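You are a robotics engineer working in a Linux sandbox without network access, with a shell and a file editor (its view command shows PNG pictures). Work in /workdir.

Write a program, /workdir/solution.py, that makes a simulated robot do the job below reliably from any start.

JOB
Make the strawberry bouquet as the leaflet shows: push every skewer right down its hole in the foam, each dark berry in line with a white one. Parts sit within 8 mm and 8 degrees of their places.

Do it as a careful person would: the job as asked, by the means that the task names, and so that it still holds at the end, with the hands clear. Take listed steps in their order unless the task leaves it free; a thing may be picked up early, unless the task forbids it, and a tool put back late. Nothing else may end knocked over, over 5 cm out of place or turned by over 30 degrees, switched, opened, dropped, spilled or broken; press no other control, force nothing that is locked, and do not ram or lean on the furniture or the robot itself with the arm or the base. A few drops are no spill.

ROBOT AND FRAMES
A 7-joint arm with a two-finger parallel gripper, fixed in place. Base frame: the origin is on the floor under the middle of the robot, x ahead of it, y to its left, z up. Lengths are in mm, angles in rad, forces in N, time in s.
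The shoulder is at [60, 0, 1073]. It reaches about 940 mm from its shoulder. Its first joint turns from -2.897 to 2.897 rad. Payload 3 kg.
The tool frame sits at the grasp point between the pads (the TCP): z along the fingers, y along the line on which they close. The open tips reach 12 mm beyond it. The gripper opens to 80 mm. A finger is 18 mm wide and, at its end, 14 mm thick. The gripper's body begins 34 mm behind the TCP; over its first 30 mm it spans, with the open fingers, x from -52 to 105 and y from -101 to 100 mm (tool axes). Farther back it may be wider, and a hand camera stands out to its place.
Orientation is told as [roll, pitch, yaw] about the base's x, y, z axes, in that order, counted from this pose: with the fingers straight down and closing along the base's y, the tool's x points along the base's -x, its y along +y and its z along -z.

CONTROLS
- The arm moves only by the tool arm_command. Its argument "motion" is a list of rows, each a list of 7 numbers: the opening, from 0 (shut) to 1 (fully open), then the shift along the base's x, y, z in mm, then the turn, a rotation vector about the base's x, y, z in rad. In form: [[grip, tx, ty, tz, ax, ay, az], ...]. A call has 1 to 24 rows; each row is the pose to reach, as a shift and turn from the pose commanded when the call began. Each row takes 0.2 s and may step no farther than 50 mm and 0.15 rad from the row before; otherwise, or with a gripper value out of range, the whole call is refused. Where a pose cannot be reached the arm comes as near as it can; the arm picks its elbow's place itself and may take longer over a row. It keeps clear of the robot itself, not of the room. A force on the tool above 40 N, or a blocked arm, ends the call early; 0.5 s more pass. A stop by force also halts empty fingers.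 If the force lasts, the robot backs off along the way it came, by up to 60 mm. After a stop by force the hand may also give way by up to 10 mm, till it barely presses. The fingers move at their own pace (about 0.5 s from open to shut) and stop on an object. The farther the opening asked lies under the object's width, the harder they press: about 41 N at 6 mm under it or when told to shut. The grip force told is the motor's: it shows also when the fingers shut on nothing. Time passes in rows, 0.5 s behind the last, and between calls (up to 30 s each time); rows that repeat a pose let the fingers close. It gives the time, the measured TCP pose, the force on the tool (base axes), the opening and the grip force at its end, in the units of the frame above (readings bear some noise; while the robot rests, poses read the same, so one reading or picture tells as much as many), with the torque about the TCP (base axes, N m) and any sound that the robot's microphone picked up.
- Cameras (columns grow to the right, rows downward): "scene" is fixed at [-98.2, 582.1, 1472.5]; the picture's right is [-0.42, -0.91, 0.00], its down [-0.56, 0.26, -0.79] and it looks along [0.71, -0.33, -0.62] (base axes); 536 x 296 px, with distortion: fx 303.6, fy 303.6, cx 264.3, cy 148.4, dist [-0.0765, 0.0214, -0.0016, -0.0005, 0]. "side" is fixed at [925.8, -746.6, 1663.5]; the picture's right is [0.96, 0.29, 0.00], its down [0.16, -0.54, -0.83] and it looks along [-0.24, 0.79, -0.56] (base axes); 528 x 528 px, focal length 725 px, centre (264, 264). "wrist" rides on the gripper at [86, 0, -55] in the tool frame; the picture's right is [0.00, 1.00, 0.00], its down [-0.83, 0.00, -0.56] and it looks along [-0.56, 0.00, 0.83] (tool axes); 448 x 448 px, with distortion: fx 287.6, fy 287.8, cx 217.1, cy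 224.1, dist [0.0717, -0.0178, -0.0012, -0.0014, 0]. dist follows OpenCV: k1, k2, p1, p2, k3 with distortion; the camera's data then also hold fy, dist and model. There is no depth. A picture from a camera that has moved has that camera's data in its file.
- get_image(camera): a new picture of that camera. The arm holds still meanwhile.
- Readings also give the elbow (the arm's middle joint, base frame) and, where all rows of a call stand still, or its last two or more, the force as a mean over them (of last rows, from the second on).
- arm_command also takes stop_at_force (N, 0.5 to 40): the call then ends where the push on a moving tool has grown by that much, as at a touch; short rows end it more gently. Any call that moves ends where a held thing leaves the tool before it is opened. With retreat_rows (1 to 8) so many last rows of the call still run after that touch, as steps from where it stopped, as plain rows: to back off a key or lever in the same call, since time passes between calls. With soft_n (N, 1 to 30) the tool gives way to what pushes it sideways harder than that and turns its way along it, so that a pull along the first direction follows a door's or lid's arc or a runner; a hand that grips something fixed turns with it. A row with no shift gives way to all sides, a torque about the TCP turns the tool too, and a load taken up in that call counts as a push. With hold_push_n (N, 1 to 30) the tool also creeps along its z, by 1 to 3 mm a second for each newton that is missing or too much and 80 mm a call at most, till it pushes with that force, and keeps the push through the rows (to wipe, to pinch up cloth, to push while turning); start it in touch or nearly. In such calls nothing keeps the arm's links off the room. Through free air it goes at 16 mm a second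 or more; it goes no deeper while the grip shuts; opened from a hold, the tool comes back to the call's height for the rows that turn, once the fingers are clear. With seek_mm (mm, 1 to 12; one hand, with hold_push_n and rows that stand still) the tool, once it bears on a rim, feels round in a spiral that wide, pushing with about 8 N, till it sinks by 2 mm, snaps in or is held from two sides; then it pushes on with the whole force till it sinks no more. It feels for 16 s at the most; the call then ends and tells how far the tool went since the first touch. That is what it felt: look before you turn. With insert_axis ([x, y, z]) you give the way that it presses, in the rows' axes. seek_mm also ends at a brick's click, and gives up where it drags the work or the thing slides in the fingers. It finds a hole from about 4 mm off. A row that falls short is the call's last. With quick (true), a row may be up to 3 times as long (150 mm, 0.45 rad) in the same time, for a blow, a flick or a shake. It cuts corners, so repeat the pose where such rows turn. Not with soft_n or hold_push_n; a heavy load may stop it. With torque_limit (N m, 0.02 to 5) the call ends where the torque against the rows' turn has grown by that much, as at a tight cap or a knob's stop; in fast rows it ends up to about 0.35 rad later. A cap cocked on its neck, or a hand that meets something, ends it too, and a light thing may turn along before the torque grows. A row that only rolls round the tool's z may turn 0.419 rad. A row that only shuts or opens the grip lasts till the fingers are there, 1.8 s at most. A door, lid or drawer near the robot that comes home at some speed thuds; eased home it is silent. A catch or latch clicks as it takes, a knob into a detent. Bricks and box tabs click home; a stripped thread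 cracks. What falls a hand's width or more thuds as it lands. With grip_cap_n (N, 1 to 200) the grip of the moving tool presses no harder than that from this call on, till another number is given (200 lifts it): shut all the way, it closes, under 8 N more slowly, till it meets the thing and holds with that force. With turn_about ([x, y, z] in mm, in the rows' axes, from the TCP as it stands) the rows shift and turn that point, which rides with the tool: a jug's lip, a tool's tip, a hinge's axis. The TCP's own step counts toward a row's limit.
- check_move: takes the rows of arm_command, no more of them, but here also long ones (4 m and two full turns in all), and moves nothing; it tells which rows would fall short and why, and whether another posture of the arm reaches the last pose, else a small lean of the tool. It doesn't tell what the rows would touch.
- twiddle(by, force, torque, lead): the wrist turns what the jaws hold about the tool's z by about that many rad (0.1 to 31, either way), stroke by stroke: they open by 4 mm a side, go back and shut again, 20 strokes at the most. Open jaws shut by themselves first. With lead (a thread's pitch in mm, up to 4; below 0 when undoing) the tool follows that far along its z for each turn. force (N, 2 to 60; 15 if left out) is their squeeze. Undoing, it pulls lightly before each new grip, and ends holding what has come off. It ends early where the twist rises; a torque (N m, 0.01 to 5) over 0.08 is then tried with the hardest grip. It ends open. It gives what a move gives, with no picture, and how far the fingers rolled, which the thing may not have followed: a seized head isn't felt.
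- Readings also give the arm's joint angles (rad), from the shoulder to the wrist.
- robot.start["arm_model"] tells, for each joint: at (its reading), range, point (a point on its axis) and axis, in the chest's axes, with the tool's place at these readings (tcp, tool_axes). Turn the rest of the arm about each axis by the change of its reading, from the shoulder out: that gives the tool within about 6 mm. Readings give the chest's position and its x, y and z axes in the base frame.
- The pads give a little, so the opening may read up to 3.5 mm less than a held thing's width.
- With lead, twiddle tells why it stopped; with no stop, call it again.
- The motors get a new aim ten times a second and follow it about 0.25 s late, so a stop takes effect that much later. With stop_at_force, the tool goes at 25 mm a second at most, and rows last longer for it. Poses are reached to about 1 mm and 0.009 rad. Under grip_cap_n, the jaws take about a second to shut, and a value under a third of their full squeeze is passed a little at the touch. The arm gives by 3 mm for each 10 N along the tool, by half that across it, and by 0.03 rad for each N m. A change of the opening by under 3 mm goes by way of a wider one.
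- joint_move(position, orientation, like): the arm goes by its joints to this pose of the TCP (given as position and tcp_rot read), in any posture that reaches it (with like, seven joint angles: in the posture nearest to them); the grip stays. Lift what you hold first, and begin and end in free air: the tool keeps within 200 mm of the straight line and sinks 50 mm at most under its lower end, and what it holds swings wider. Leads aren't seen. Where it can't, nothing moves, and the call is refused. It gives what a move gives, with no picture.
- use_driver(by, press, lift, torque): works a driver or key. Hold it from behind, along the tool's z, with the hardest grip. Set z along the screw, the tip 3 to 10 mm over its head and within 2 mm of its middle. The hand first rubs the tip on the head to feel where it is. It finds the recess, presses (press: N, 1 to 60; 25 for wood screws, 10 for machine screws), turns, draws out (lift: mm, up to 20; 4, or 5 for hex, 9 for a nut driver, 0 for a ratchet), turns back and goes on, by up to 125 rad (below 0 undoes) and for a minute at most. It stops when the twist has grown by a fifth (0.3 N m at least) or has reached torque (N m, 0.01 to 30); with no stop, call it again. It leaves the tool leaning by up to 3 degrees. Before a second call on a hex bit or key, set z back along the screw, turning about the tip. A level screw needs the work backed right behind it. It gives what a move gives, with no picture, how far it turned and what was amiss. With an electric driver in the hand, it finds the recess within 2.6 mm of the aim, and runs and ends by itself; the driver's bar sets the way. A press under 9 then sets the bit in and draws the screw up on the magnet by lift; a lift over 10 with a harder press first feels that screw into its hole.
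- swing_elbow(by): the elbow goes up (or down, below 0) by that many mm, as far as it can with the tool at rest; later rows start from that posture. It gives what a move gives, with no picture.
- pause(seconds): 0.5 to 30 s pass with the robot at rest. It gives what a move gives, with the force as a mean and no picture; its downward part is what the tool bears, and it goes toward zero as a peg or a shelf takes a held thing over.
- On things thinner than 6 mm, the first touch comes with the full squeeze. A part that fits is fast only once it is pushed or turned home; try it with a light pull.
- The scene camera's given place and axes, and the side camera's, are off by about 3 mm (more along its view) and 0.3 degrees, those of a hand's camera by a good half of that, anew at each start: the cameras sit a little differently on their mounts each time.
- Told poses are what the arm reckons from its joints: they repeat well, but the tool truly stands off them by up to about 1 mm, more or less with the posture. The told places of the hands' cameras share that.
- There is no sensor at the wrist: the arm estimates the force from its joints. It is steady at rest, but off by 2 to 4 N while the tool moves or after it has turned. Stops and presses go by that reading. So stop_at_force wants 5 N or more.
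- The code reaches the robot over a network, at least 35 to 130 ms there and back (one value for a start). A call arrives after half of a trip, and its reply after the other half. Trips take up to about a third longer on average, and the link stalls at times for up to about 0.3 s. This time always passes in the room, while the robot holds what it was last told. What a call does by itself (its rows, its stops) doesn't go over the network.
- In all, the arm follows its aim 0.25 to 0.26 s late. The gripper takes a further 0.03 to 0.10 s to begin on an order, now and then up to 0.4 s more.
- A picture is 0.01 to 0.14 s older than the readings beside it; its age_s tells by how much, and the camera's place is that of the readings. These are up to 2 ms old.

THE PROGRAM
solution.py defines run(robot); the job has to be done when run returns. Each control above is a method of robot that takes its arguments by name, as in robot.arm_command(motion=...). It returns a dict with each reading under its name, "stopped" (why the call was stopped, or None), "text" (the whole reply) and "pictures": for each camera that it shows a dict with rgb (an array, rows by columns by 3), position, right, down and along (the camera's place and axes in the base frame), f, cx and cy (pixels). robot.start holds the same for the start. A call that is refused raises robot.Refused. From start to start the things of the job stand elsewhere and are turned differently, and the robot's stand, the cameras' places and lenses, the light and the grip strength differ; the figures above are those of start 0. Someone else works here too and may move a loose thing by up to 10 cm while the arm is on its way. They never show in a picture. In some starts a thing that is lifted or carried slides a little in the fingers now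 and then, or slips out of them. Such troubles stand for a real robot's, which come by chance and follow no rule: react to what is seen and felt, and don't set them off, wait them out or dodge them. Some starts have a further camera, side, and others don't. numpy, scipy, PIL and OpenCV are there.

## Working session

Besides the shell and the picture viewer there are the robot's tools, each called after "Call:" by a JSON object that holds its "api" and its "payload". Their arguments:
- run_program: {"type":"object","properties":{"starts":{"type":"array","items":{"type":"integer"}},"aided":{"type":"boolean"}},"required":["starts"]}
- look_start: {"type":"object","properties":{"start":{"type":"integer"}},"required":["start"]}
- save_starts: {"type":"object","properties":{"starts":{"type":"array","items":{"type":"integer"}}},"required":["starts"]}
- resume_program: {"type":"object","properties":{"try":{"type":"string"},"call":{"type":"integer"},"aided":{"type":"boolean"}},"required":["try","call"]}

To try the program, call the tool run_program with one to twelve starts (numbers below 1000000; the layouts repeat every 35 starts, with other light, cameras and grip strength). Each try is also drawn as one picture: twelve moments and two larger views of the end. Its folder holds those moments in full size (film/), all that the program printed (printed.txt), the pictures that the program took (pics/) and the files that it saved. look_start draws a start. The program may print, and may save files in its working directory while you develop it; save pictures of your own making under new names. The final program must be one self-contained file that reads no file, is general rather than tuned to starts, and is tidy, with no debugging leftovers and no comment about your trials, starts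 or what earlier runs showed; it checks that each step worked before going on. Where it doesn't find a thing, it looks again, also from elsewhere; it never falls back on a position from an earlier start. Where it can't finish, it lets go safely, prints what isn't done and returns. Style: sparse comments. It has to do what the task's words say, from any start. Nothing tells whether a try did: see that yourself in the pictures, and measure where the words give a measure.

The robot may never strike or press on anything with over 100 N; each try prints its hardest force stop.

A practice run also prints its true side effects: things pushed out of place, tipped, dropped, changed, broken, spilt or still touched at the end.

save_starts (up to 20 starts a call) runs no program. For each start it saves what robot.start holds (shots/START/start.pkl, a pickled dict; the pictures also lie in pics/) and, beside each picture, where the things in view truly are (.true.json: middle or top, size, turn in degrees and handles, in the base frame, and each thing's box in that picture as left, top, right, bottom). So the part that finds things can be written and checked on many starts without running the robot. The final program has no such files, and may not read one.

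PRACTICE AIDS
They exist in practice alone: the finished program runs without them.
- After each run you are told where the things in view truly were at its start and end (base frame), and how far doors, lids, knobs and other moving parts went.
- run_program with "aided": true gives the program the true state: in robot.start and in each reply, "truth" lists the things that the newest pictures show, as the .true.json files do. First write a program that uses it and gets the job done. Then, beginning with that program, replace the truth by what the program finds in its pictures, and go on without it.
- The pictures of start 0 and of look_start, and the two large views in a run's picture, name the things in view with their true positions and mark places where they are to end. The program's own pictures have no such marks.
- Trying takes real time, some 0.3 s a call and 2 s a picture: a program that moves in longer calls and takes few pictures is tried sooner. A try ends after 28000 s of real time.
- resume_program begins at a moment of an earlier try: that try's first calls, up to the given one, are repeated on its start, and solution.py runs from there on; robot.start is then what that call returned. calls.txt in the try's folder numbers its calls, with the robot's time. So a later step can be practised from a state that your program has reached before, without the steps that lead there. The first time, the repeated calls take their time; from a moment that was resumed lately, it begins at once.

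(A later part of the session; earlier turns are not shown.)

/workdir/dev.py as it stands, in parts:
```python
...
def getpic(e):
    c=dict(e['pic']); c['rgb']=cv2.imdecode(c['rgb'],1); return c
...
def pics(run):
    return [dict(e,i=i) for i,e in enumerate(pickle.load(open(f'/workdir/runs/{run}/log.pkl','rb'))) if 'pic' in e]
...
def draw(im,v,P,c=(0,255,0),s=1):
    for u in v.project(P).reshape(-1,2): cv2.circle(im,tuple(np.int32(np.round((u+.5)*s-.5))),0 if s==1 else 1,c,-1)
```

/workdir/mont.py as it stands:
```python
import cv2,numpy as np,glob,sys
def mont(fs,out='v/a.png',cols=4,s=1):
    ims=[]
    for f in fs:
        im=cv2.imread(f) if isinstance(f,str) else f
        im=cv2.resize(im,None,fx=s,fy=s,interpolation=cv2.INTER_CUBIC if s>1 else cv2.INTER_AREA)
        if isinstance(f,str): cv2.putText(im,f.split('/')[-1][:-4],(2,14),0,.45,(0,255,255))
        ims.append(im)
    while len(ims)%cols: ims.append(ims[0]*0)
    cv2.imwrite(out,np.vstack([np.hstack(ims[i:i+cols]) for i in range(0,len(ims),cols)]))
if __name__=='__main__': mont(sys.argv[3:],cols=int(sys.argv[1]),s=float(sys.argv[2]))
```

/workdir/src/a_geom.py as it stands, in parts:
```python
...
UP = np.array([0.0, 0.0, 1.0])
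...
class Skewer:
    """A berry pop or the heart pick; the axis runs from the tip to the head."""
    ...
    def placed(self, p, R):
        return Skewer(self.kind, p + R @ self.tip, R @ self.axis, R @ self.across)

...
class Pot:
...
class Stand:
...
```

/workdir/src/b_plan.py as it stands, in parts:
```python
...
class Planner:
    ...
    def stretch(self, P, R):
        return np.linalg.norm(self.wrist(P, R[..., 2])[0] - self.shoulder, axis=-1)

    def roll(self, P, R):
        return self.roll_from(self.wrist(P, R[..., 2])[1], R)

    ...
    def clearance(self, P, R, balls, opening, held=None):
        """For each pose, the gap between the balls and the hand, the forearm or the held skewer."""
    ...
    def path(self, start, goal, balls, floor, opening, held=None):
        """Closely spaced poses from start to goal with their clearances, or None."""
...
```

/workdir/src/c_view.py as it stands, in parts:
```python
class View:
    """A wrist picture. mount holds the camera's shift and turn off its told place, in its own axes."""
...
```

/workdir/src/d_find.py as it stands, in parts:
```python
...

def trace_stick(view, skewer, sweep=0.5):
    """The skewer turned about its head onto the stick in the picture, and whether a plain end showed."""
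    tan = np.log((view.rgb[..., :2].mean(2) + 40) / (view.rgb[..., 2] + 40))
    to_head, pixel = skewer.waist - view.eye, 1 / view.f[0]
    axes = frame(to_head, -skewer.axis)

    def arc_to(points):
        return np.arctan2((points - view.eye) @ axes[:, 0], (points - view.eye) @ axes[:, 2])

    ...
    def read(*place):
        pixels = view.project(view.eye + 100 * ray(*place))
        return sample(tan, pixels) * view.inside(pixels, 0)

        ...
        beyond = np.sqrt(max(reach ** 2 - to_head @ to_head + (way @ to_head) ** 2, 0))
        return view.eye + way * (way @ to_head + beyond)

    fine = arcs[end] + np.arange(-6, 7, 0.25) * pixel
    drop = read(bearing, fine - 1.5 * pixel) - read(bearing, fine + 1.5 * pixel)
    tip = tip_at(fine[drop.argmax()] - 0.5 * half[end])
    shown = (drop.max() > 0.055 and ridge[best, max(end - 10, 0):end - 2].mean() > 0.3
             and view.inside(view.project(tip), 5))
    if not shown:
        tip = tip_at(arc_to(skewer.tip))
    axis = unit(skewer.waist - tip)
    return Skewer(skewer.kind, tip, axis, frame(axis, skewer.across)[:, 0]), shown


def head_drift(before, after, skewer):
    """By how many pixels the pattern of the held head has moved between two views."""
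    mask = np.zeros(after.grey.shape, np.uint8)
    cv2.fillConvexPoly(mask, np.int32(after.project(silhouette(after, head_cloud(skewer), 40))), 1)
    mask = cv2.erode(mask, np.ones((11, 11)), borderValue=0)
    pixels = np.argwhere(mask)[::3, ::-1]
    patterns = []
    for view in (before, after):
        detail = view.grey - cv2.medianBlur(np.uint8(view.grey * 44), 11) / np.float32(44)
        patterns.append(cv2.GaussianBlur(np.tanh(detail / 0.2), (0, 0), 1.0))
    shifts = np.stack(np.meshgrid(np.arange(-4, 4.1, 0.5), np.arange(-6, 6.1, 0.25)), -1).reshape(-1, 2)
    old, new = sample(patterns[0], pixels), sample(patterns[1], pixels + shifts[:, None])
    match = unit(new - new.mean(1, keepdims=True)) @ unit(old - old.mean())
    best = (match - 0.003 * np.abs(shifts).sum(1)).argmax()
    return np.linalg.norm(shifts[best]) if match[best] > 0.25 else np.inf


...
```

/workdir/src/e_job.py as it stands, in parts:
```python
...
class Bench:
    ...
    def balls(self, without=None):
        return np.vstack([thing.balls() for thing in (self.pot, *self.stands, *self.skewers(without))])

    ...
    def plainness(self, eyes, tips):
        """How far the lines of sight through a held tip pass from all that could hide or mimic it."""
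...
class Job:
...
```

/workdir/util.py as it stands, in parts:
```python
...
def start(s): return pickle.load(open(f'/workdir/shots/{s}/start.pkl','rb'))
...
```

```bash
cd /workdir; python3 rep.py 11 | grep -v "slide<press_down" | cut -c1-230
```

```text
== runs/011_start1 588.9 OK worst 2.8 heart 0.0 [] | stages 13 unseen 4 jm 10 press 5
   141.0 !! 87 arm_command slide<take [423.4, 495.6, 963.4] F [-0.2, -0.8, 1.6] w 5.0 stopped in row 7: the held thing left the tool; the commanded pose is now the measured one
   141.0 !! SETBACK the white skewer left the fingers expect<take []
   201.1 !! 128 arm_command slide<take [729.0, 153.5, 966.9] F [0.9, -2.3, 1.2] w 4.0 stopped in row 7: the held thing left the tool; the commanded pose is now the measured one
   201.1 !! SETBACK the white skewer left the fingers expect<take []
   449.4       path 4.210821151733398 cpu 0.5 
== runs/011_start2 585.5 OK worst 2.2 heart 0.0 [] | stages 25 unseen 11 jm 6 press 2
   185.3 !! 121 arm_command slide<take [510.3, 512.6, 965.6] F [-1.6, -2.3, 0.5] w 2.6 stopped in row 7: the held thing left the tool; the commanded pose is now the measured one
   185.3 !! SETBACK the white skewer left the fingers expect<take []
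== runs/011_start3 533.7 BAD worst 875.4 heart 0.0 [('dark', [762.0, 115.0, 819.0], 1), ('dark', [691.0, 139.0, 819.0], 1), ('pink', [597.0, 236.0, 12.0], 83), ('dark', [444.0, 499.0, 819.0], 0), ('dark', [787.0, 191.0, 819.0], 1)
   225.4 !! 143 arm_command slide<take [493.3, 443.4, 964.0] F [-1.2, 0.3, -1.9] w 11.5 stopped in row 7: the held thing left the tool; the commanded pose is now the measured one
   225.4 !! SETBACK the white skewer left the fingers expect<take []
   339.0       path None cpu 5.1 
   339.0 !! SETBACK there is no clear way for the hand go<insert []
   345.7 !! 218 arm_command  [535.6, 246.3, 997.4] F [-1.2, 0.7, -1.6] w 45.9 heard: thud, thud
   353.6 !! 222 arm_command go<look_at<watch_stand<take_stock [387.5, 439.5, 1096.0] F [-1.8, -0.4, -1.7] w 45.9 heard: thud
   446.5 !! SETBACK no pink skewer can be taken to a free hole  [('pink', [597.0, 236.0, 12.0], 83)]
   488.6 !! SETBACK no pink skewer can be taken to a free hole  [('pink', [597.0, 236.0, 12.0], 83)]
   530.5 !! SETBACK no pink skewer can be taken to a free hole  [('pink', [597.0, 236.0, 12.0], 83)]
== runs/011_start4 542.8 OK worst 2.8 heart -5.0 [] | stages 13 unseen 5 jm 4 press 3
== runs/011_start5 526.4 OK worst 2.1 heart 1.0 [] | stages 17 unseen 9 jm 4 press 1
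== runs/011_start6 517.8 OK worst 3.2 heart 0.0 [] | stages 15 unseen 10 jm 3 press 2
== runs/011_start7 556.0 OK worst 3.0 heart 1.0 [] | stages 17 unseen 6 jm 7 press 3
   226.6 !! 159 arm_command slide<take [444.1, 359.4, 929.7] F [-0.8, -2.0, 2.1] w 0.0 stopped in row 7: the held thing left the tool; the commanded pose is now the measured one
   226.6 !! SETBACK the pink skewer left the fingers expect<take []
   481.9 !! 340 arm_command go<look_at<watch_pot<insert [580.7, 329.5, 1183.8] F [-10.3, 9.5, -9.4] w 35.4
   486.5 !! 342 arm_command go<insert [760.5, 169.3, 995.9] F [-10.6, 10.6, -11.0] w 35.4
   490.0 !! 344 arm_command go<insert [736.7, 200.2, 991.4] F [-9.8, 11.0, -11.5] w 35.4
   505.5 !! 353 joint_move look_at<watch_stand<take [435.5, 397.4, 1092.9] F [5.8, -8.5, 9.6] w 53.5
   507.2 !! 355 arm_command go<take [481.6, 467.2, 932.3] F [6.6, -9.4, 9.4] w 53.5
   510.9 !! 358 arm_command take [481.2, 465.4, 877.8] F [6.2, -8.2, 12.0] w 35.4
   522.4 !! 364 arm_command go<insert [587.4, 425.1, 997.1] F [9.4, -8.9, 8.2] w 35.2
   527.5 !! 366 arm_command go<insert [619.1, 401.3, 992.3] F [8.9, -9.9, 7.4] w 35.2
   541.8 !! 374 arm_command go<look_at<watch_pot<inspect [618.8, 317.6, 1103.9] F [-11.1, 7.8, -6.0] w 45.3
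   542.8 !! 375 arm_command go<look_at<watch_pot<inspect [618.4, 312.4, 1104.7] F [-11.9, 7.5, -6.8] w 45.3
   556.0 !! 385 arm_command go<look_at<watch_pot<straighten_heart [618.2, 312.5, 1103.9] F [-12.3, 7.6, -8.5] w 45.3
== runs/011_start9 523.6 OK worst 2.2 heart 0.0 [] | stages 16 unseen 7 jm 6 press 2
```

```bash
cd /workdir && n=$(grep -n "no clear way" runs/011_start3/log.txt | head -1 | cut -d: -f1); sed -n "$((n-48)),$((n+3))p" runs/011_start3/log.txt | sed 's/ q \[.*\]//' | cut -c1-170; for s in 1 2 4 5 6 7 9; do grep heart_turn runs/011_start$s/log.txt | awk '{printf "%.1f ", $3*57.3}'; echo " start $s" $(grep -c "PIC.*inspect" runs/011_start$s/log.txt); done
```

```text
304.7    192 arm_command go<insert [677.3, 428.0, 993.1] F [-1.2, -0.5, -1.2] w 34.8
304.7 PIC 193 look<insert w 34.8 terr [ 0.   0.9 -0.5]
304.7       track_pot None  ([611.0, 333.0], -35.0)
304.7       head_drift 0.00  
306.7    194 arm_command slide<insert [673.0, 421.6, 979.2] F [0.2, 0.5, 0.9] w 34.8
306.7 PIC 195 look<insert w 34.8 terr [ 0.1  0.5 -0.4]
306.7       head_drift 0.50  
308.6    196 arm_command slide<push_home<insert [668.7, 415.2, 962.2] F [-0.5, -2.2, -2.0] w 34.8
309.6    197 arm_command push_home<insert [668.7, 415.3, 962.3] F [-0.9, -1.8, -1.8] w 45.9
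311.4    198 arm_command slide<push_home<insert [679.6, 430.7, 1001.2] F [0.7, -1.2, -0.9] w 45.9
311.4 PIC 199 look<press_down<push_home<insert w 45.9 terr None
311.4       locate_head ([1.  1.4 1.9] 0.70)  
314.5    200 arm_command press_down<push_home<insert [679.6, 430.7, 1001.1] F [1.8, -1.1, -0.3] w 0.0
316.7    201 arm_command slide<press_down<push_home<insert [669.3, 419.1, 975.6] F [1.9, 0.9, 4.9] w 0.0
318.3    202 arm_command slide<press_down<push_home<insert [677.7, 429.7, 1002.8] F [-1.3, 0.8, -1.0] w 0.0
319.6    203 arm_command press_down<push_home<insert [679.5, 430.3, 1001.7] F [-1.9, -0.8, -1.5] w 45.9
319.6 PIC 204 look<press_down<push_home<insert w 45.9 terr None
319.6       locate_head ([0.8 1.7 2.2] 0.72)  
319.6       choose (([413.7 473.  776.5]-48.1 4) pink[ 47.2   0.  133.2] 4.54 8)  
323.9    205 arm_command go<look_at<watch_stand<take [415.0, 405.1, 1090.6] F [-1.1, -0.3, -2.3] w 53.6
323.9 PIC 206 look<look_at<watch_stand<take w 53.6 terr None
323.9       track_stand [413.  473.7 776.5]-48.1  
325.7    207 arm_command go<take [434.0, 390.1, 933.8] F [-1.5, 0.5, 0.2] w 53.6
325.7 PIC 208 look<take w 53.6 terr None
325.7       locate_head ([-0.1 -1.2 -0. ] 0.88)  
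327.6    209 arm_command slide<take [434.0, 388.6, 878.2] F [-1.3, -0.6, -0.8] w 53.6
329.6    210 arm_command take [433.9, 388.5, 878.1] F [-0.9, 0.7, -0.5] w 35.1
329.6 PIC 211 look<take w 35.1 terr None
331.7    212 arm_command slide<take [433.8, 388.1, 933.6] F [-1.3, -0.5, -1.9] w 35.1
331.7 PIC 213 look<take w 35.1 terr [-0.4  1.3  0. ]
331.7       head_drift 0.50  
331.7       plan_put (8 cost 0.3 spin 310 short 0)  
335.2    214 arm_command go<look_at<watch_pot<insert [585.7, 256.7, 1144.3] F [-0.9, 0.8, -1.2] w 35.1
335.2 PIC 215 look<look_at<watch_pot<insert w 35.1 terr [-0.3  0.4 -0.4]
335.2       track_pot [610.4 334.1 858.5]-35.3  ([611.0, 333.0], -35.0)
335.2       head_drift 0.71  
335.2       trace_stick (pink[ 613.7  223.2 1009.6] True)  
335.2       measure_held False  [-0.3  0.4 -0.4]
335.2       plan_put (8 cost 0.3 spin 310 short 0)  
335.2       stage ([535.5 246.3 997.4] )  [543.5 238.3 992.4]
339.0    216 arm_command go<insert [535.6, 246.4, 997.1] F [-0.9, 2.2, 0.4] w 35.1
339.0 PIC 217 look<insert w 35.1 terr [-0.9  1.8  0.5]
339.0       head_drift 1.00  
339.0       trace_stick (pink[574.2 298.4 871.2] False)  
339.0       measure_held False  [-0.9  1.8  0.5]
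339.0       plan_put (8 cost 0.3 spin 310 short 0)  
339.0       stage ([467.5 230.3 997.4] )  [543.5 238.3 992.4]
339.0       path None cpu 5.1 
339.0 !! SETBACK there is no clear way for the hand go<insert []
345.7 !! 218 arm_command  [535.6, 246.3, 997.4] F [-1.2, 0.7, -1.6] w 45.9 heard: thud, thud
347.3    219 arm_command  [528.1, 226.4, 1038.6] F [-0.9, -0.3, -0.9] w 45.9
350.5    220 arm_command go<look_at<watch_stand<take_stock [732.3, 144.3, 1096.0] F [-1.8, 1.8, -0.9] w 45.9
-1.1 -13.8 -0.6  start 1 5
1.1 1.1 4.0  start 2 3
5.2 30.4 -1.7 4.0 -5.2 -3.4  start 4 6
-0.6 1.1 1.1  start 5 4
4.6 1.7 2.9  start 6 4
-1.7 -29.2 -0.6  start 7 6
-0.6 -4.6 -0.6  start 9 3
```

```bash
cd /workdir && awk '$1>440 && $1<530' runs/011_start7/log.txt | grep -E "arm_command|joint_move" | cut -c1-175 | sed 's/arm_command//'; cat > t8.py <<'EOF'
from dev import *
last=None
for e in pics('011_start4'):
    h=e['truth'][1]; k=(h['yaw'],tuple(h['centre']))
    if k!=last: print(e['n'],e['tag'],k,h['tilt'],e['filled'])
    last=k
EOF
python3 t8.py
```

```text
445.0    312  go<insert [557.3, 180.2, 1060.4] F [3.4, -6.7, 6.3] w 35.0 q [ 0.1 -0.1  0.2  2.3  0.5  0.9 -3.5]
446.8    313  go<insert [596.8, 226.6, 997.7] F [5.9, -6.1, 4.9] w 34.8 q [ 0.1  0.1  0.2  2.2  0.1  0.7 -3.1]
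448.2    315  go<insert [596.2, 226.8, 997.7] F [6.3, -6.4, 5.5] w 34.8 q [ 0.1  0.1  0.2  2.2  0.2  0.6 -3.1]
449.5    317  go<insert [579.4, 241.5, 992.7] F [6.3, -6.6, 6.2] w 34.8 q [ 0.2  0.1  0.3  2.2  0.2  0.6 -3.1]
451.4    319  slide<insert [586.5, 246.1, 977.9] F [-1.7, 1.1, 0.2] w 34.8 q [ 0.2  0.1  0.3  2.2  0.2  0.6 -3.1]
453.2    321  slide<push_home<insert [593.8, 250.0, 961.4] F [0.3, -0.3, -0.7] w 34.8 q [ 0.2  0.2  0.3  2.2  0.1  0.5 -3.1]
454.4    322  push_home<insert [593.7, 250.0, 961.5] F [0.1, -0.3, -0.4] w 45.8 q [ 0.2  0.2  0.3  2.2  0.1  0.5 -3.1]
456.1    323  slide<push_home<insert [576.6, 240.1, 1000.7] F [0.8, -0.9, -1.5] w 45.8 q [ 0.1  0.1  0.3  2.2  0.2  0.6 -3.1]
458.4    325  press_down<push_home<insert [576.8, 240.2, 1000.7] F [1.0, -0.8, -1.5] w 0.0 q [ 0.1  0.1  0.3  2.2  0.2  0.6 -3.1]
460.8 !! 326  slide<press_down<push_home<insert [589.0, 247.1, 975.0] F [-0.1, -0.5, 2.4] w 0.0 q [ 0.2  0.1  0.3  2.2  0.1  0.6 -3.1] stopped in row 8: the force o
462.2    327  slide<press_down<push_home<insert [577.0, 240.6, 1000.4] F [-0.2, 0.6, -0.1] w 0.0 q [ 0.1  0.1  0.3  2.2  0.2  0.6 -3.1]
463.2    328  press_down<push_home<insert [576.9, 240.1, 1000.8] F [0.0, -0.1, -0.5] w 45.1 q [ 0.1  0.1  0.3  2.2  0.2  0.6 -3.1]
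468.8    330  go<look_at<watch_stand<take [660.3, 65.5, 1070.7] F [-4.4, 3.5, -2.3] w 53.2 q [ 0.1  0.1  0.   1.9  0.   1.  -1.2]
470.3    331  go<look_at<watch_stand<take [687.4, 10.7, 1093.5] F [-5.9, 5.0, -6.3] w 53.2 q [ 0.   0.2 -0.   1.8  0.   1.1 -0.7]
472.1    333  go<take [650.1, 63.0, 933.0] F [-4.2, 4.4, -3.5] w 53.2 q [ 0.1  0.4  0.   1.9 -0.1  1.  -0.6]
474.0    335  slide<take [650.9, 62.0, 876.9] F [-3.9, 6.0, -2.3] w 53.2 q [ 0.1  0.5  0.   1.9 -0.1  0.9 -0.6]
475.6    336  take [650.8, 62.1, 877.0] F [-3.6, 5.7, -2.6] w 35.4 q [ 0.1  0.5  0.   1.9 -0.1  0.9 -0.6]
477.6    338  slide<take [651.0, 60.8, 932.9] F [-3.9, 5.8, -4.7] w 35.4 q [ 0.1  0.4  0.   1.9 -0.1  1.  -0.6]
481.9 !! 340  go<look_at<watch_pot<insert [580.7, 329.5, 1183.8] F [-10.3, 9.5, -9.4] w 35.4 q [ 0.4  0.1  0.2  1.7 -0.   1.2  1.4]
486.5 !! 342  go<insert [760.5, 169.3, 995.9] F [-10.6, 10.6, -11.0] w 35.4 q [0.  0.8 0.1 1.  0.5 1.6 1.1]
490.0 !! 344  go<insert [736.7, 200.2, 991.4] F [-9.8, 11.0, -11.5] w 35.4 q [0.1 0.7 0.1 1.2 0.5 1.5 1.1]
491.9    346  slide<insert [733.7, 206.7, 976.7] F [1.5, -0.1, 0.7] w 35.4 q [0.1 0.7 0.1 1.2 0.5 1.4 1.1]
494.8    348  slide<push_home<insert [724.3, 222.9, 938.7] F [-0.8, -2.5, 4.4] w 35.4 q [0.1 0.8 0.1 1.3 0.5 1.3 1.1]
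496.4    349  push_home<insert [724.3, 222.7, 938.8] F [-2.2, 0.2, 0.0] w 45.5 q [0.1 0.8 0.1 1.3 0.5 1.3 1.1]
498.6    350  slide<push_home<insert [736.6, 200.5, 991.6] F [-1.7, 0.0, -0.7] w 45.5 q [0.1 0.7 0.1 1.2 0.5 1.5 1.1]
504.0    352  go<look_at<watch_stand<take [435.4, 397.5, 1092.9] F [5.7, -8.4, 9.4] w 53.5 q [ 0.4 -0.   0.5  2.1  0.   1.1 -0.7]
505.5 !! 353 joint_move look_at<watch_stand<take [435.5, 397.4, 1092.9] F [5.8, -8.5, 9.6] w 53.5 q [ 0.7 -0.   0.1  2.1  0.   1.1 -0.7]
507.2 !! 355  go<take [481.6, 467.2, 932.3] F [6.6, -9.4, 9.4] w 53.5 q [ 0.7  0.5  0.1  1.8 -0.2  1.1 -0.6]
509.1    357  slide<take [481.2, 465.3, 877.9] F [5.9, -7.5, 10.2] w 53.5 q [ 0.7  0.5  0.1  1.8 -0.2  1.  -0.5]
510.9 !! 358  take [481.2, 465.4, 877.8] F [6.2, -8.2, 12.0] w 35.4 q [ 0.7  0.5  0.1  1.8 -0.2  1.  -0.5]
512.9    360  slide<take [480.2, 464.9, 933.5] F [5.9, -8.6, 7.8] w 35.4 q [ 0.7  0.5  0.2  1.8 -0.2  1.1 -0.6]
516.5    362  go<look_at<watch_pot<insert [644.3, 218.5, 1157.1] F [6.3, -8.2, 8.7] w 35.4 q [ 0.3  0.1  0.   1.8  0.   1.1 -1.4]
522.4 !! 364  go<insert [587.4, 425.1, 997.1] F [9.4, -8.9, 8.2] w 35.2 q [ 0.8  0.6  0.1  1.5 -0.7  1.4 -1. ]
527.5 !! 366  go<insert [619.1, 401.3, 992.3] F [8.9, -9.9, 7.4] w 35.2 q [ 0.7  0.6  0.1  1.4 -0.6  1.4 -1.1]
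529.5    368  slide<insert [623.5, 393.9, 978.4] F [0.1, 0.9, 0.4] w 35.2 q [ 0.7  0.6  0.1  1.4 -0.7  1.3 -1.1]
2 look<look_at<survey (-53.0, (861.0, 121.0, 857.0)) 1 []
47 look<take (-53.0, (862.0, 120.0, 913.0)) 1 []
49 look<look_at<watch_pot<insert (-42.0, (614.0, 243.0, 1028.0)) 9 []
51 look<insert (-40.0, (670.0, 302.0, 992.0)) 0 []
53 look<insert (-40.0, (662.0, 294.0, 987.0)) 0 []
55 look<insert (-40.0, (663.0, 295.0, 971.0)) 0 []
59 look<press_down<push_home<insert (-40.0, (666.0, 296.0, 933.0)) 2 [0]
355 look<look_at<watch_pot<straighten_heart (-45.0, (665.0, 297.0, 933.0)) 1 [0, 1, 2, 3, 4, 5, 6, 7, 8, 9, 10, 11, 12]
```

```bash
cd /workdir && awk '$1>500' runs/011_start4/log.txt | grep -E "arm_command|joint_move|heart_turn|track_pot|path|PIC" | cut -c1-175 | sed 's/arm_command//'; cat > t8.py <<'EOF'
from dev import *
E=pics('011_start4')
for e in E[-10:]:
    h=e['truth'][1]; print(e['n'],h['yaw'],h['centre'],h['tilt'],e['truth'][0]['centre'])
mont([getpic(e)['rgb'] for e in E[-9:]],3)
EOF
python3 t8.py; cat mont.py
```

```text
503.3    335  go<inspect [662.9, 293.4, 1103.8] F [3.1, -0.6, 0.5] w 64.5 q [ 0.2  0.2  0.3  1.8  0.1  0.8 -0.5]
503.3 PIC 336 look<press_down<inspect w 64.5 terr None
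507.4    337  press_down<inspect [662.8, 293.0, 1103.7] F [2.9, -1.0, 2.1] w 0.0 q [ 0.1  0.2  0.3  1.8  0.1  0.8 -0.5]
509.8    338  slide<press_down<inspect [661.4, 290.8, 1063.7] F [0.4, 1.8, 1.5] w 0.0 q [ 0.1  0.2  0.3  1.9  0.1  0.7 -0.5]
511.4    339  slide<press_down<inspect [661.0, 290.5, 1102.8] F [0.2, 1.8, -1.1] w 0.0 q [ 0.1  0.2  0.3  1.8  0.1  0.8 -0.5]
512.6    340  press_down<inspect [662.7, 293.7, 1103.1] F [-0.3, 1.4, 0.0] w 65.4 q [ 0.2  0.2  0.3  1.8  0.1  0.8 -0.5]
512.6 PIC 341 look<press_down<inspect w 65.4 terr None
515.4    342  go<look_at<watch_pot<straighten_heart [634.5, 237.9, 1103.3] F [1.4, 0.6, -0.9] w 65.4 q [ 0.1  0.1  0.3  1.9 -0.   0.9 -1.5]
515.4 PIC 343 look<look_at<watch_pot<straighten_heart w 65.4 terr None
515.4       track_pot [662.9 294.5 857.4]-40.2  ([663.0, 295.0], -40.0)
515.4       heart_turn 0.09  
518.5    344  go<look_at<watch_pot<straighten_heart [627.6, 276.8, 1108.3] F [0.6, 2.3, -0.3] w 65.4 q [ 0.2  0.2  0.3  1.7 -0.1  1.3  0. ]
518.5 PIC 345 look<look_at<watch_pot<straighten_heart w 65.4 terr None
518.5       track_pot [662.9 294.7 857.4]-40.2  ([663.0, 295.0], -40.0)
518.5       heart_turn 0.53  
521.6    346  go<look_at<watch_pot<straighten_heart [603.1, 305.6, 1103.9] F [3.3, 2.8, 2.7] w 65.4 q [ 0.3  0.1  0.2  1.9 -0.   1.   1.3]
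521.6 PIC 347 look<look_at<watch_pot<straighten_heart w 65.4 terr None
521.6       track_pot [663.1 295.  857.4]-40.3  ([663.0, 295.0], -40.0)
521.6       heart_turn -0.03  
525.8    348  go<straighten_heart [662.1, 293.1, 1098.8] F [2.2, 1.6, -0.4] w 69.3 q [ 0.1  0.2  0.3  1.8  0.1  0.8 -0.6]
527.8    349  slide<straighten_heart [662.0, 293.5, 1042.3] F [-0.4, 2.0, 0.1] w 69.3 q [ 0.1  0.3  0.3  1.9  0.1  0.7 -0.6]
529.5    350  straighten_heart [662.0, 293.4, 1042.4] F [-0.8, 2.2, 0.6] w 54.0 q [ 0.1  0.3  0.3  1.9  0.1  0.7 -0.6]
530.9    351  straighten_heart [661.8, 293.5, 1042.4] F [0.8, 1.7, 0.2] w 54.0 q [ 0.2  0.3  0.3  1.9  0.1  0.7 -0.5]
532.1    352  straighten_heart [661.9, 293.4, 1042.4] F [0.4, 1.5, 0.4] w 69.0 q [ 0.2  0.3  0.3  1.9  0.1  0.7 -0.5]
534.1    353  slide<straighten_heart [661.7, 293.2, 1098.4] F [-0.5, 1.9, 1.5] w 69.0 q [ 0.2  0.2  0.3  1.8  0.1  0.8 -0.5]
536.7    354  go<look_at<watch_pot<straighten_heart [634.1, 237.8, 1103.2] F [-1.1, 1.0, -0.9] w 69.0 q [ 0.1  0.1  0.3  1.9 -0.   0.9 -1.5]
536.7 PIC 355 look<look_at<watch_pot<straighten_heart w 69.0 terr None
536.7       track_pot [663.  294.3 857.4]-40.2  ([663.0, 295.0], -40.0)
536.7       heart_turn 0.07  
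539.8    356  go<look_at<watch_pot<straighten_heart [628.3, 276.7, 1107.9] F [1.3, 1.1, -0.6] w 69.0 q [ 0.2  0.2  0.2  1.7 -0.1  1.2  0. ]
539.8 PIC 357 look<look_at<watch_pot<straighten_heart w 69.0 terr None
539.8       track_pot [663.2 294.8 857.4]-40.1  ([663.0, 295.0], -40.0)
539.8       heart_turn -0.09  
542.8    358  go<look_at<watch_pot<straighten_heart [603.8, 305.2, 1104.3] F [2.2, 2.0, 1.5] w 69.0 q [ 0.3  0.1  0.2  1.9 -0.   1.   1.3]
542.8 PIC 359 look<look_at<watch_pot<straighten_heart w 69.0 terr None
542.8       track_pot [663.  294.7 857.4]-40.2  ([663.0, 295.0], -40.0)
542.8       heart_turn -0.06  
332 -40.0 [666.0, 296.0, 933.0] 2 [663.0, 295.0, 799.0]
334 -40.0 [666.0, 296.0, 933.0] 2 [663.0, 295.0, 799.0]
336 -40.0 [666.0, 296.0, 933.0] 2 [663.0, 295.0, 799.0]
341 -40.0 [666.0, 296.0, 933.0] 2 [663.0, 295.0, 799.0]
343 -40.0 [666.0, 296.0, 933.0] 2 [663.0, 295.0, 799.0]
345 -40.0 [666.0, 296.0, 933.0] 2 [663.0, 295.0, 799.0]
347 -40.0 [666.0, 296.0, 933.0] 2 [663.0, 295.0, 799.0]
355 -45.0 [665.0, 297.0, 933.0] 1 [663.0, 295.0, 799.0]
357 -45.0 [665.0, 297.0, 933.0] 1 [663.0, 295.0, 799.0]
359 -45.0 [665.0, 297.0, 933.0] 1 [663.0, 295.0, 799.0]
import cv2,numpy as np,glob,sys
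def mont(fs,out='v/a.png',cols=4,s=1):
    ims=[]
    for f in fs:
        im=cv2.imread(f) if isinstance(f,str) else f
        im=cv2.resize(im,None,fx=s,fy=s,interpolation=cv2.INTER_CUBIC if s>1 else cv2.INTER_AREA)
        if isinstance(f,str): cv2.putText(im,f.split('/')[-1][:-4],(2,14),0,.45,(0,255,255))
        ims.append(im)
    while len(ims)%cols: ims.append(ims[0]*0)
    cv2.imwrite(out,np.vstack([np.hstack(ims[i:i+cols]) for i in range(0,len(ims),cols)]))
if __name__=='__main__': mont(sys.argv[3:],cols=int(sys.argv[1]),s=float(sys.argv[2]))Traceback (most recent call last):
  File "/workdir/t8.py", line 5, in <module>
    mont([getpic(e)['rgb'] for e in E[-9:]],3)
    ~~~~^^^^^^^^^^^^^^^^^^^^^^^^^^^^^^^^^^^^^^
  File "/workdir/mont.py", line 10, in mont
    cv2.imwrite(out,np.vstack([np.hstack(ims[i:i+cols]) for i in range(0,len(ims),cols)]))
    ~~~~~~~~~~~^^^^^^^^^^^^^^^^^^^^^^^^^^^^^^^^^^^^^^^^^^^^^^^^^^^^^^^^^^^^^^^^^^^^^^^^^^^
cv2.error: OpenCV(4.12.0) :-1: error: (-5:Bad argument) in function 'imwrite'
> Overload resolution failed:
>  - Expected 'filename' to be a str or path-like object
>  - Expected 'filename' to be a str or path-like object
```

```bash
cd /workdir && sed -i 's/mont(.*/mont([getpic(e)["rgb"][...,::-1] for e in E[-10:-4]],cols=3)/' t8.py && python3 t8.py >/dev/null
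```

```text
(no output)
```

View /workdir/v/a.png

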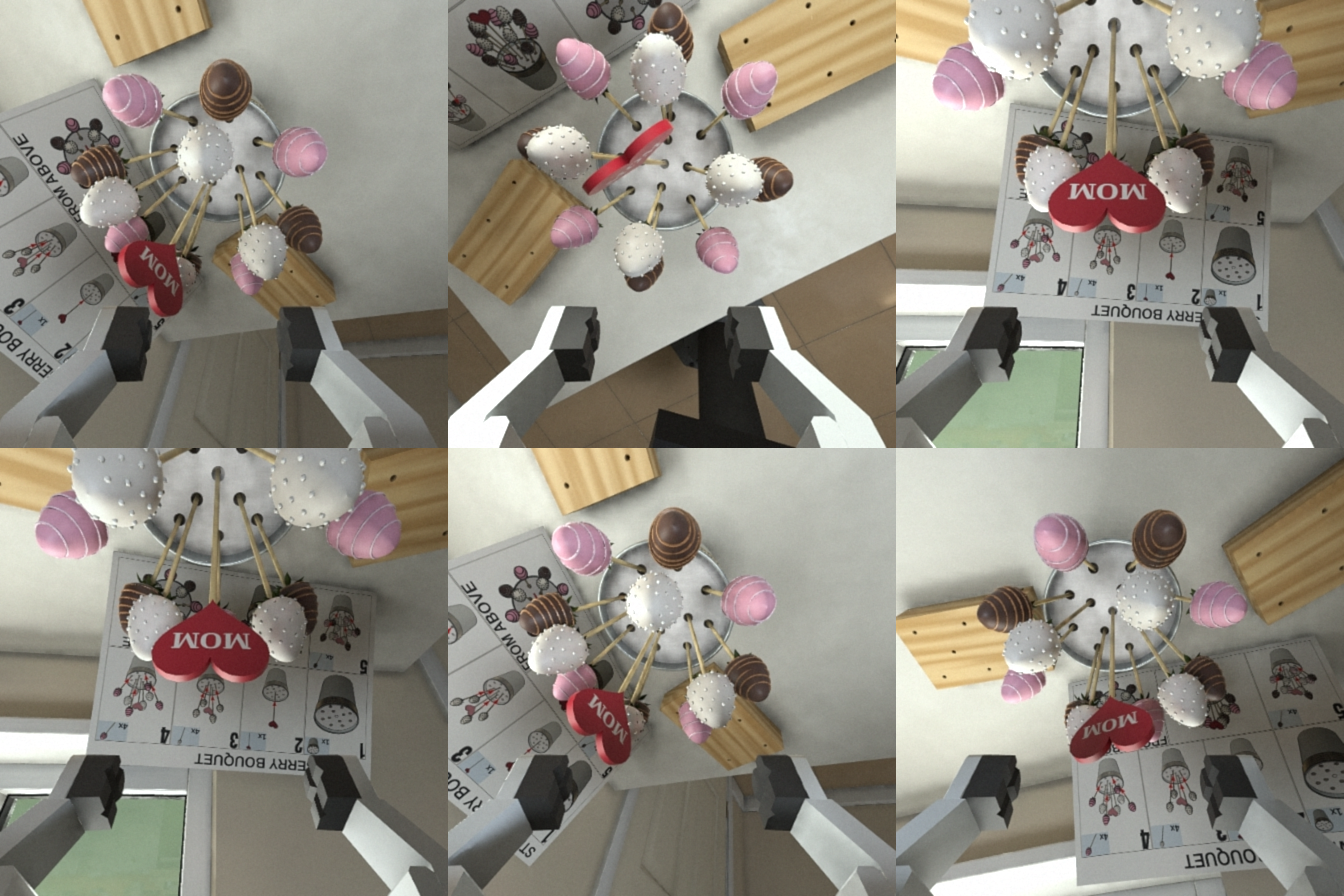

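```bash
cd /workdir && cat >> dev.py <<'EOF'
def job_at(run,e):
    st=pickle.load(open(f"/workdir/shots/{int(run.split('start')[1])%35}/start.pkl",'rb'))
    class Rb: start=st; Refused=RuntimeError
    j=Job(Rb()); j.mount=e['mount']; b=j.bench
    b.pot=Pot(**e['pot']); b.stands=[Stand(**k) for k in e['stands']]; b.filled=set(e['filled'])
    j.held=e['held'] and Skewer(**e['held']); j.arm.p,j.arm.R,j.arm.width=e['p'],e['R'],e['width']; j.arm.aim=(e['p'],e['R']); j.arm.opening=0 if j.held else e['width']
    return j
EOF
cat > t8.py <<'EOF'
from dev import *
run='011_start3'
e=[e for e in pics(run) if e['n']==217][0]
j=job_at(run,e); b=j.bench; pl=j.planner
p,R=j.arm.aim; q=np.array([467.5,230.3,997.4])
print(pl.roll(p,R),pl.roll(q,R),R[:,2],j.held.tip)
P=np.linspace(p,q,12); print(pl.clearance(P,np.repeat(R[None],12,0),b.balls(),35,j.held))
for dz in (5,10,20,40): print(pl.clearance(P+dz*UP,np.repeat(R[None],12,0),b.balls(),35,j.held))
print(pl.stretch(P,R))
t=time.time(); r=pl.path((p,R),(q,R),b.balls(),866,35,j.held); print(r and r[2],time.time()-t)
mont([getpic(x)['rgb'][...,::-1] for x in pics(run) if x['n'] in (215,217)],cols=2,s=1.5)
EOF
python3 t8.py
```

```text
-1.299054563543283 -1.27599672343187 [ 0.24  0.65 -0.72] [ 45.71  -0.94 134.03]
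[15.97 12.02  7.83  3.03  1.27  4.25  9.43 15.26 21.34 27.51 33.75 40.02]
[18.16 14.33 10.62  6.91  5.76  7.81 12.   17.21 22.88 28.79 34.83 40.96]
[20.8  17.41 14.28 11.38 10.55 12.07 15.45 19.98 25.15 30.7  36.48 42.4 ]
[24.53 25.1  22.83 20.88 20.36 21.35 23.7  27.13 31.33 36.08 41.21 46.61]
[22.65 24.76 27.96 31.96 36.54 40.81 42.23 44.42 47.29 50.73 54.64 58.94]
[362.01 355.71 349.4  343.1  336.8  330.51 324.21 317.92 311.62 305.34 299.05 292.77]
None 5.628732442855835
```

View /workdir/v/a.png

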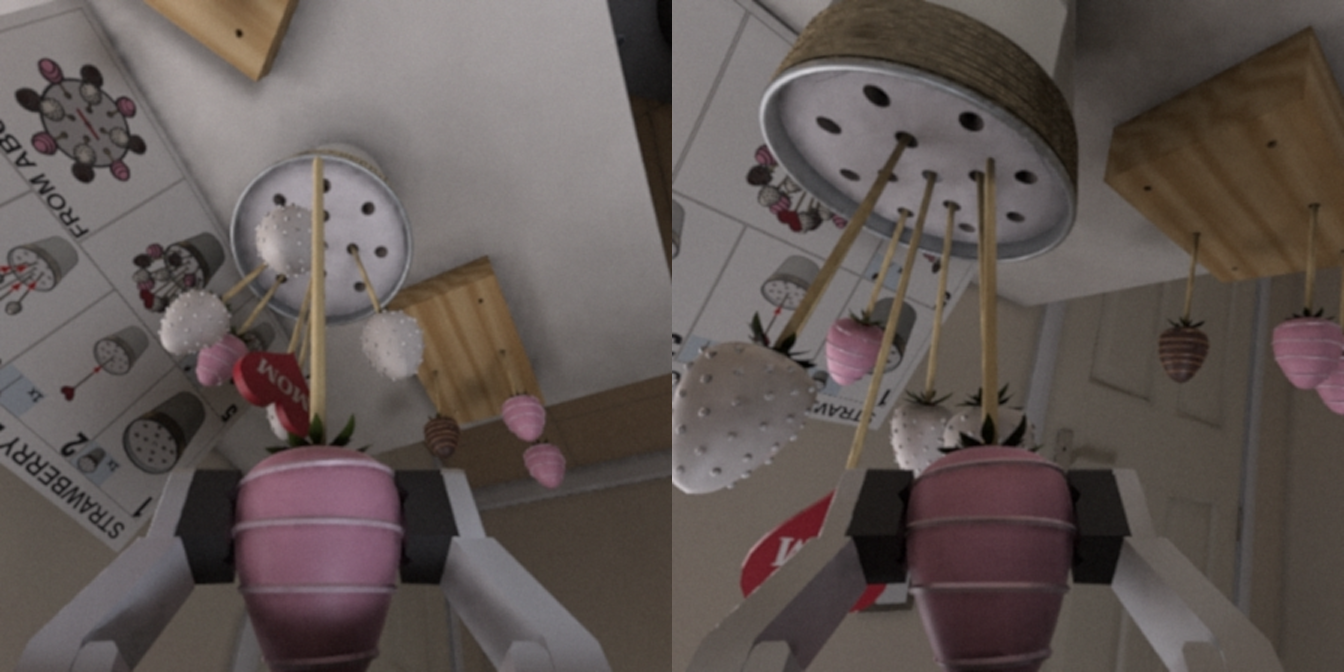

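```bash
cd /workdir && cat > seq.py <<'EOF'
import sys,glob,re
# compact trace of each insertion
for d in sorted(glob.glob(f'runs/{int(sys.argv[1]):03d}_*')):
    out=[];cur=None
    for l in open(d+'/log.txt'):
        if ' choose ' in l: cur=[]; out.append(cur)
        if cur is None: continue
        if ' stage ' in l: cur.append('| S')
        elif 'PIC' in l and 'look<insert' in l or 'PIC' in l and 'look<enter' in l: cur.append('#'+l.split()[2]+re.sub(r'\s+',' ',l.split('terr')[1].strip()))
        elif 'PIC' in l and 'watch_pot' in l and 'insert' in l and 'inspect' not in l: cur.append('W')
        elif 'measure_held' in l: cur.append('ok' if 'True' in l else 'unseen')
        elif 'head_drift' in l and cur and cur[-1][0]=='#': cur.append('d'+l.split()[2])
        elif 'track_pot None' in l: cur.append('nopot')
    for c in out:
        if c.count('| S')>1: print(d[9:],' '.join(c))
EOF
python3 seq.py 11 | cut -c1-620
```

```text
start2 W unseen | S #57[ 0.7 -0.4 0.8] d0.00 unseen | S #59[ 7.4 0.3 -0.1] d2.02 unseen | S #61[ 8. -0.1 -0.3] d2.30 ok | S #63[ 1.1 -0.4 -0.1] d2.02 ok #65[ 1.1 -0.5 -1. ] d0.00 #67[ 1.6 -0.6 -0.3] d0.00
start2 W ok | S #167[-2.5 -0.9 0.8] d2.02 ok | S #169[0.8 0.2 0.7] d2.02 ok #171[ 1.1 -0.5 0.8] d0.00 #173[1.4 0.1 0.8] d0.00
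start2 W ok | S #190[ 0.2 -2.6 1.2] d2.50 ok | S #192[ 0.8 -0. 0.1] d2.30 ok #194[0.4 0.1 1. ] d0.00 #196[-0.2 -0.3 0.3] d0.25
start2 W unseen | S #220[ 0.3 -0.3 1.5] d0.71 unseen | S #222[-0.4 -0.5 1.1] d0.75 ok #224[ 0.3 -0.3 0.3] d0.00 #226[ 0.6 -0.5 1.2] d0.25
start2 W ok | S #286[-1.6 -2.5 0.8] d4.24 unseen | S #288[-1.4 -1.6 0.4] d3.91 ok | S #290[-0.2 -2.5 1.8] d6.71 ok | S #292[1.9 1. 1.2] d7.21 ok #294[1.2 0.7 1.2] d0.25 #296[0.8 0.5 1.8] d0.00
start2 W unseen | S #318[0.8 1.2 1.2] d0.50 ok #321[1.7 1. 0.1] d2.06 | S #323[1.7 1.4 0.9] d1.80 ok #325[3.1 1.4 1.1] d2.55 | S #328[3.5 1.3 0.5] d4.37 ok #330[ 1.1 -0.1 1.1] d0.00 #332[1.3 0.1 0.2] d0.00
start2 W ok | S #350[ 1.4 -4.2 -0.2] d6.32 ok | S #352[0.3 0.9 2.3] d6.18 ok #354[-0. 2.4 2.2] d0.00 #356[0.4 0.6 2.5] d0.90
start3 W unseen | S #167[-3.7 0.7 -0.5] d4.03 ok | S #169[-0.3 0.5 -0.8] d3.82 ok #171[-1. 1.2 -0.8] d0.00 #173[ 0.2 1.3 -0.7] d0.25
start3 W unseen | S #217[-0.9 1.8 0.5] d1.00 unseen | S
start3 W unseen | S #272[ 3.3 0.7 -0.5] d4.61 ok | S #274[ 0. 2.6 -0.2] d4.85 ok #276[0.8 2.5 0.2] d0.00 #278[ 0. 2.2 -0.4] d0.50
start5 W unseen | S #50[ 5.9 -6.8 -0.8] d3.64 unseen | S #52[ 5.3 -7. -1.1] d3.64 unseen | S #54[ 6. -6.8 -1.7] d3.64 ok | S #56[ 0.3 -0.3 -0.9] d3.64 ok #58[-0.8 0.2 -1.2] d0.25 #60[ 0.4 -0.7 -0.7] d0.00
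start5 W unseen | S #188[-2.9 2.7 0.7] d4.37 ok | S #190[-0.3 -0.1 0.2] d3.72 ok #192[0.4 0.1 0.7] d0.00 #194[-0.2 -1. 0.3] d0.75
start6 W unseen | S #51[-0.6 1. 0. ] d0.00 unseen | S #53[-0.4 0.8 -0.1] d0.00 unseen | S #55[-0.3 0.7 -0.4] d0.00 ok #57[-1.2 0.5 -0.8] d0.00 #59[-1.4 0.6 -0.1] d0.00
start7 W ok | S #120[0.2 0.4 0.4] d1.58 unseen | S #122[-0.9 1.3 0.7] d1.50 ok #124[-0.1 1.2 0.2] d0.00 #126[-0.3 0.3 -0.2] d0.56
start7 W unseen | S #183[ 0.9 -1.7 0.3] d3.36 ok | S #185[-0.7 1.6 -0.2] d2.55 ok #187[-0.7 1.4 -0.1] nopot #189[ 0.3 0.8 -0. ] d0.25
start7 W unseen | S #213[-0.6 -3.6 0.2] d5.94 ok | S #215[0.2 1.4 0.2] d5.70 ok #217[0.4 2.5 0.3] d0.00 #219[-0.2 1. 1.3] d0.75
start7 W ok | S #314[ 1. -1.7 0.1] d1.58 ok | S #316[0.5 0.5 0.2] d2.12 ok #318[0.3 0.1 0.2] d0.00 #320[-0.1 0.1 0. ] d0.50
start9 W unseen | S #72[5.9 0.6 0.9] dinf ok | S #75[ 0.3 -0.2 0. ] d1.25 ok #77[-0.2 -0.3 0.3] d0.00 #79[ 0.6 -0.3 0.2] d0.00
start9 W unseen | S #322[-0. 1.6 1.1] d2.36 unseen | S #324[0. 2.2 0.6] d2.36 ok | S #326[ 0.1 -1.9 1. ] d2.50 ok #329[ 0.2 -1.9 1.2] d0.00 #331[ 0.1 -1.8 1.2] d0.00
```

```bash
cd /workdir && cat > t8.py <<'EOF'
from dev import *
ims=[]
for s,ns in ((2,(57,59,220,286)),(3,(217,)),(5,(50,52)),(6,(51,53)),(7,(120,)),(9,(322,))):
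    run=f'011_start{s}'
    for e in pics(run):
        if e['n'] in ns:
            j=job_at(run,e); v=View(getpic(e),e['mount']); k0=j.held.placed(e['p'],e['R'])
            k,sh=trace_stick(v,k0)
            print(s,e['n'],sh,k and k.tip-k0.tip,k and j.bench.plainness(v.eye[None],k.tip[None])[0])
            im=cv2.resize(getpic(e)['rgb'][...,::-1],None,fx=2,fy=2,interpolation=cv2.INTER_CUBIC); draw(im,v,k0.tip,(255,0,0),2)
            if k: draw(im,v,k.tip,(0,255,0),2)
            ims.append(im[120:620,320:560])
mont(ims,cols=6)
EOF
python3 t8.py
```

```text
2 57 False [ 0.44 -1.3   0.01] [8.92]
2 59 False [-4.   12.78  0.38] [3.77]
2 220 False [ 0.18 -0.51  0.  ] [9.89]
2 286 True [ 8.09 -2.1  -0.56] [0.73]
3 217 False [ 3.08 -0.45  0.72] [8.01]
5 50 False [-8.26  8.8   0.34] [-0.41]
5 52 False [-8.17  8.7   0.34] [4.29]
6 51 False [-0.19  1.53  0.01] [7.15]
6 53 False [-0.16  1.26  0.01] [12.6]
7 120 True [1.9  0.88 0.54] [10.79]
9 322 True [ 2.82 -8.77  4.93] [-1.27]
```

View /workdir/v/a.png

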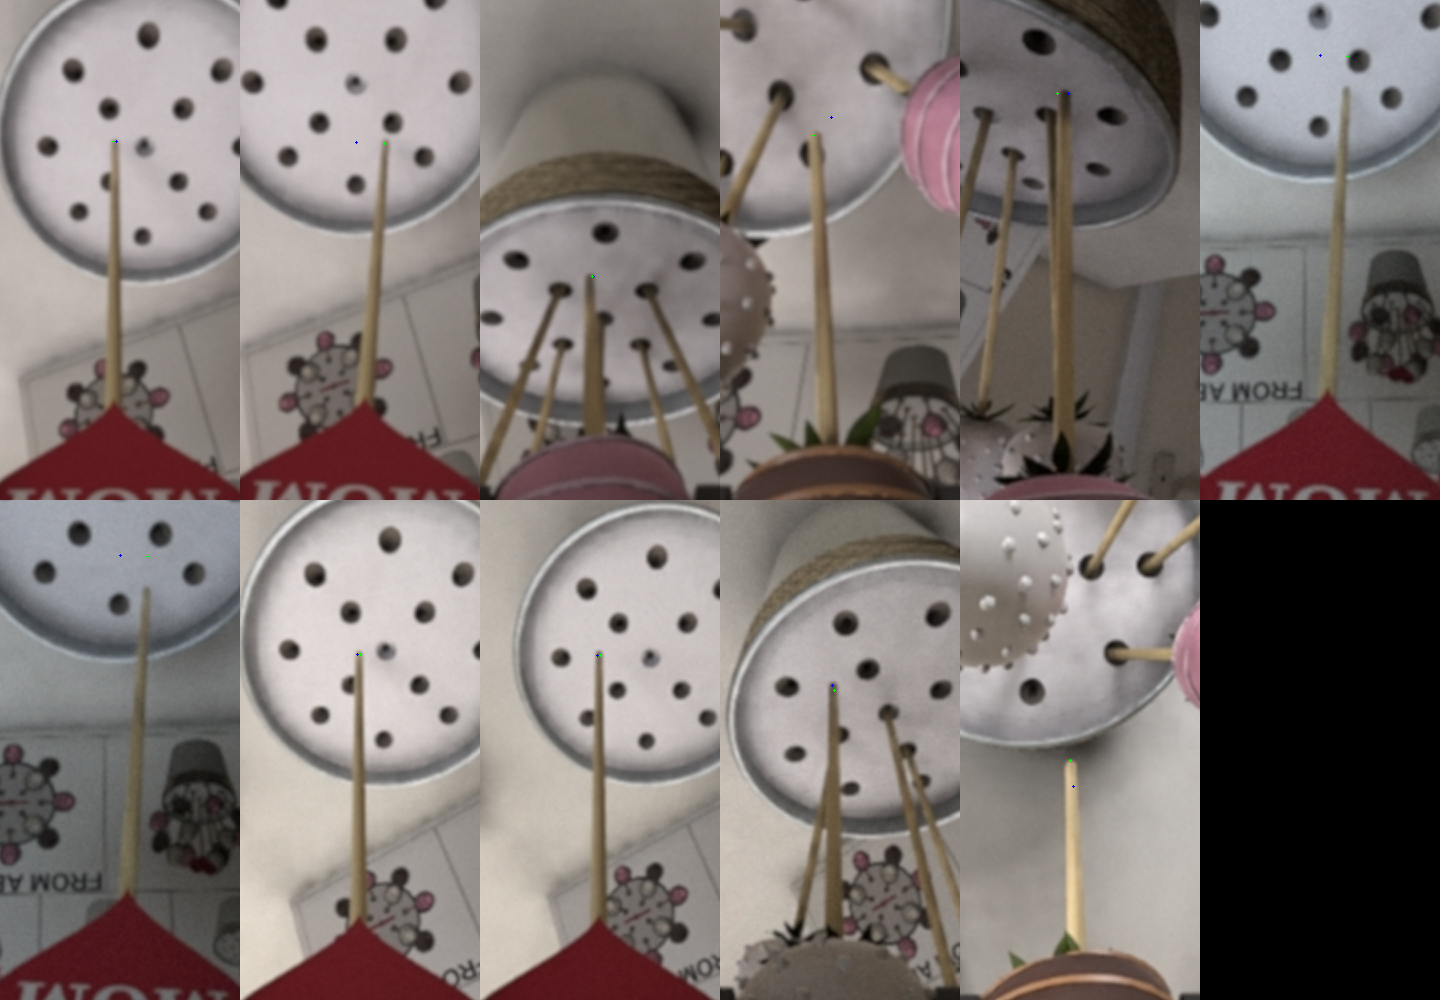

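```bash
cd /workdir && cat > t9.py <<'EOF'
from dev import *
import inspect as I, re
src=open('src/d_find.py').read(); i=src.index('def trace_stick'); k=src.index('def head_drift')
f=src[i:k].replace("    if not shown:\n","    global D; D=(drop.max(),ridge[best, max(end - 10, 0):end - 2].mean(),half[end]/pixel,tip.copy())\n    if not shown:\n")
exec(f)
rows=[]
for run in sorted(os.path.basename(d) for d in glob.glob('runs/01[01]_*')):
    L=open(f'runs/{run}/log.txt').read().split('\n'); ns=set(); st=False
    for l in L:
        if ' stage ' in l: st=True
        elif 'PIC' in l and st: ns.add(int(l.split()[2])); st=False
    for e in pics(run):
        if e['n'] in ns and e['held']:
            v=View(getpic(e),e['mount']); k0=Skewer(**e['held']).placed(e['p'],e['R'])
            k,sh=trace_stick(v,k0); rows.append((run,e['n'],k0.kind,sh,*D[:3]))
for r in rows:
    if r[4]<0.075 or r[5]<0.4 or r[2]=='heart': print(*r[:4],np.round(r[4:],3).tolist())
print(len(rows),np.percentile([r[4] for r in rows],[5,50,95]),np.percentile([r[5] for r in rows],[5,50,95]))
EOF
python3 t9.py
```

```text
010_start0 40 heart False [0.016, 0.516, 1.951]
010_start0 42 heart False [0.034, 0.538, 1.932]
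010_start0 44 heart True [0.124, 0.439, 1.752]
010_start18 38 heart True [0.125, 0.523, 1.796]
010_start8 39 heart True [0.092, 0.491, 1.817]
011_start1 53 heart True [0.098, 0.516, 1.759]
011_start2 57 heart False [0.04, 0.483, 1.944]
011_start2 59 heart False [0.022, 0.499, 2.053]
011_start2 61 heart True [0.063, 0.352, 1.727]
011_start2 63 heart True [0.073, 0.385, 1.714]
011_start2 220 pink False [0.033, 0.494, 2.462]
011_start3 64 heart True [0.081, 0.467, 1.789]
011_start3 217 pink False [0.086, 0.261, 2.72]
011_start4 51 heart True [0.125, 0.532, 1.82]
011_start4 184 pink True [0.098, 0.363, 2.635]
011_start5 50 heart False [0.016, 0.522, 2.296]
011_start5 52 heart False [0.028, 0.483, 2.154]
011_start5 54 heart True [0.08, 0.409, 2.035]
011_start5 56 heart True [0.101, 0.406, 1.74]
011_start5 188 pink True [0.067, 0.551, 2.254]
011_start5 190 pink True [0.07, 0.447, 2.357]
011_start6 51 heart False [0.026, 0.341, 1.853]
011_start6 53 heart False [0.02, 0.511, 1.969]
011_start6 55 heart True [0.083, 0.372, 1.686]
011_start7 57 heart True [0.106, 0.482, 1.751]
011_start7 120 white True [0.059, 0.541, 2.167]
011_start9 51 heart True [0.11, 0.507, 1.753]
170 [0.05 0.12 0.18] [0.43 0.54 0.65]
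```

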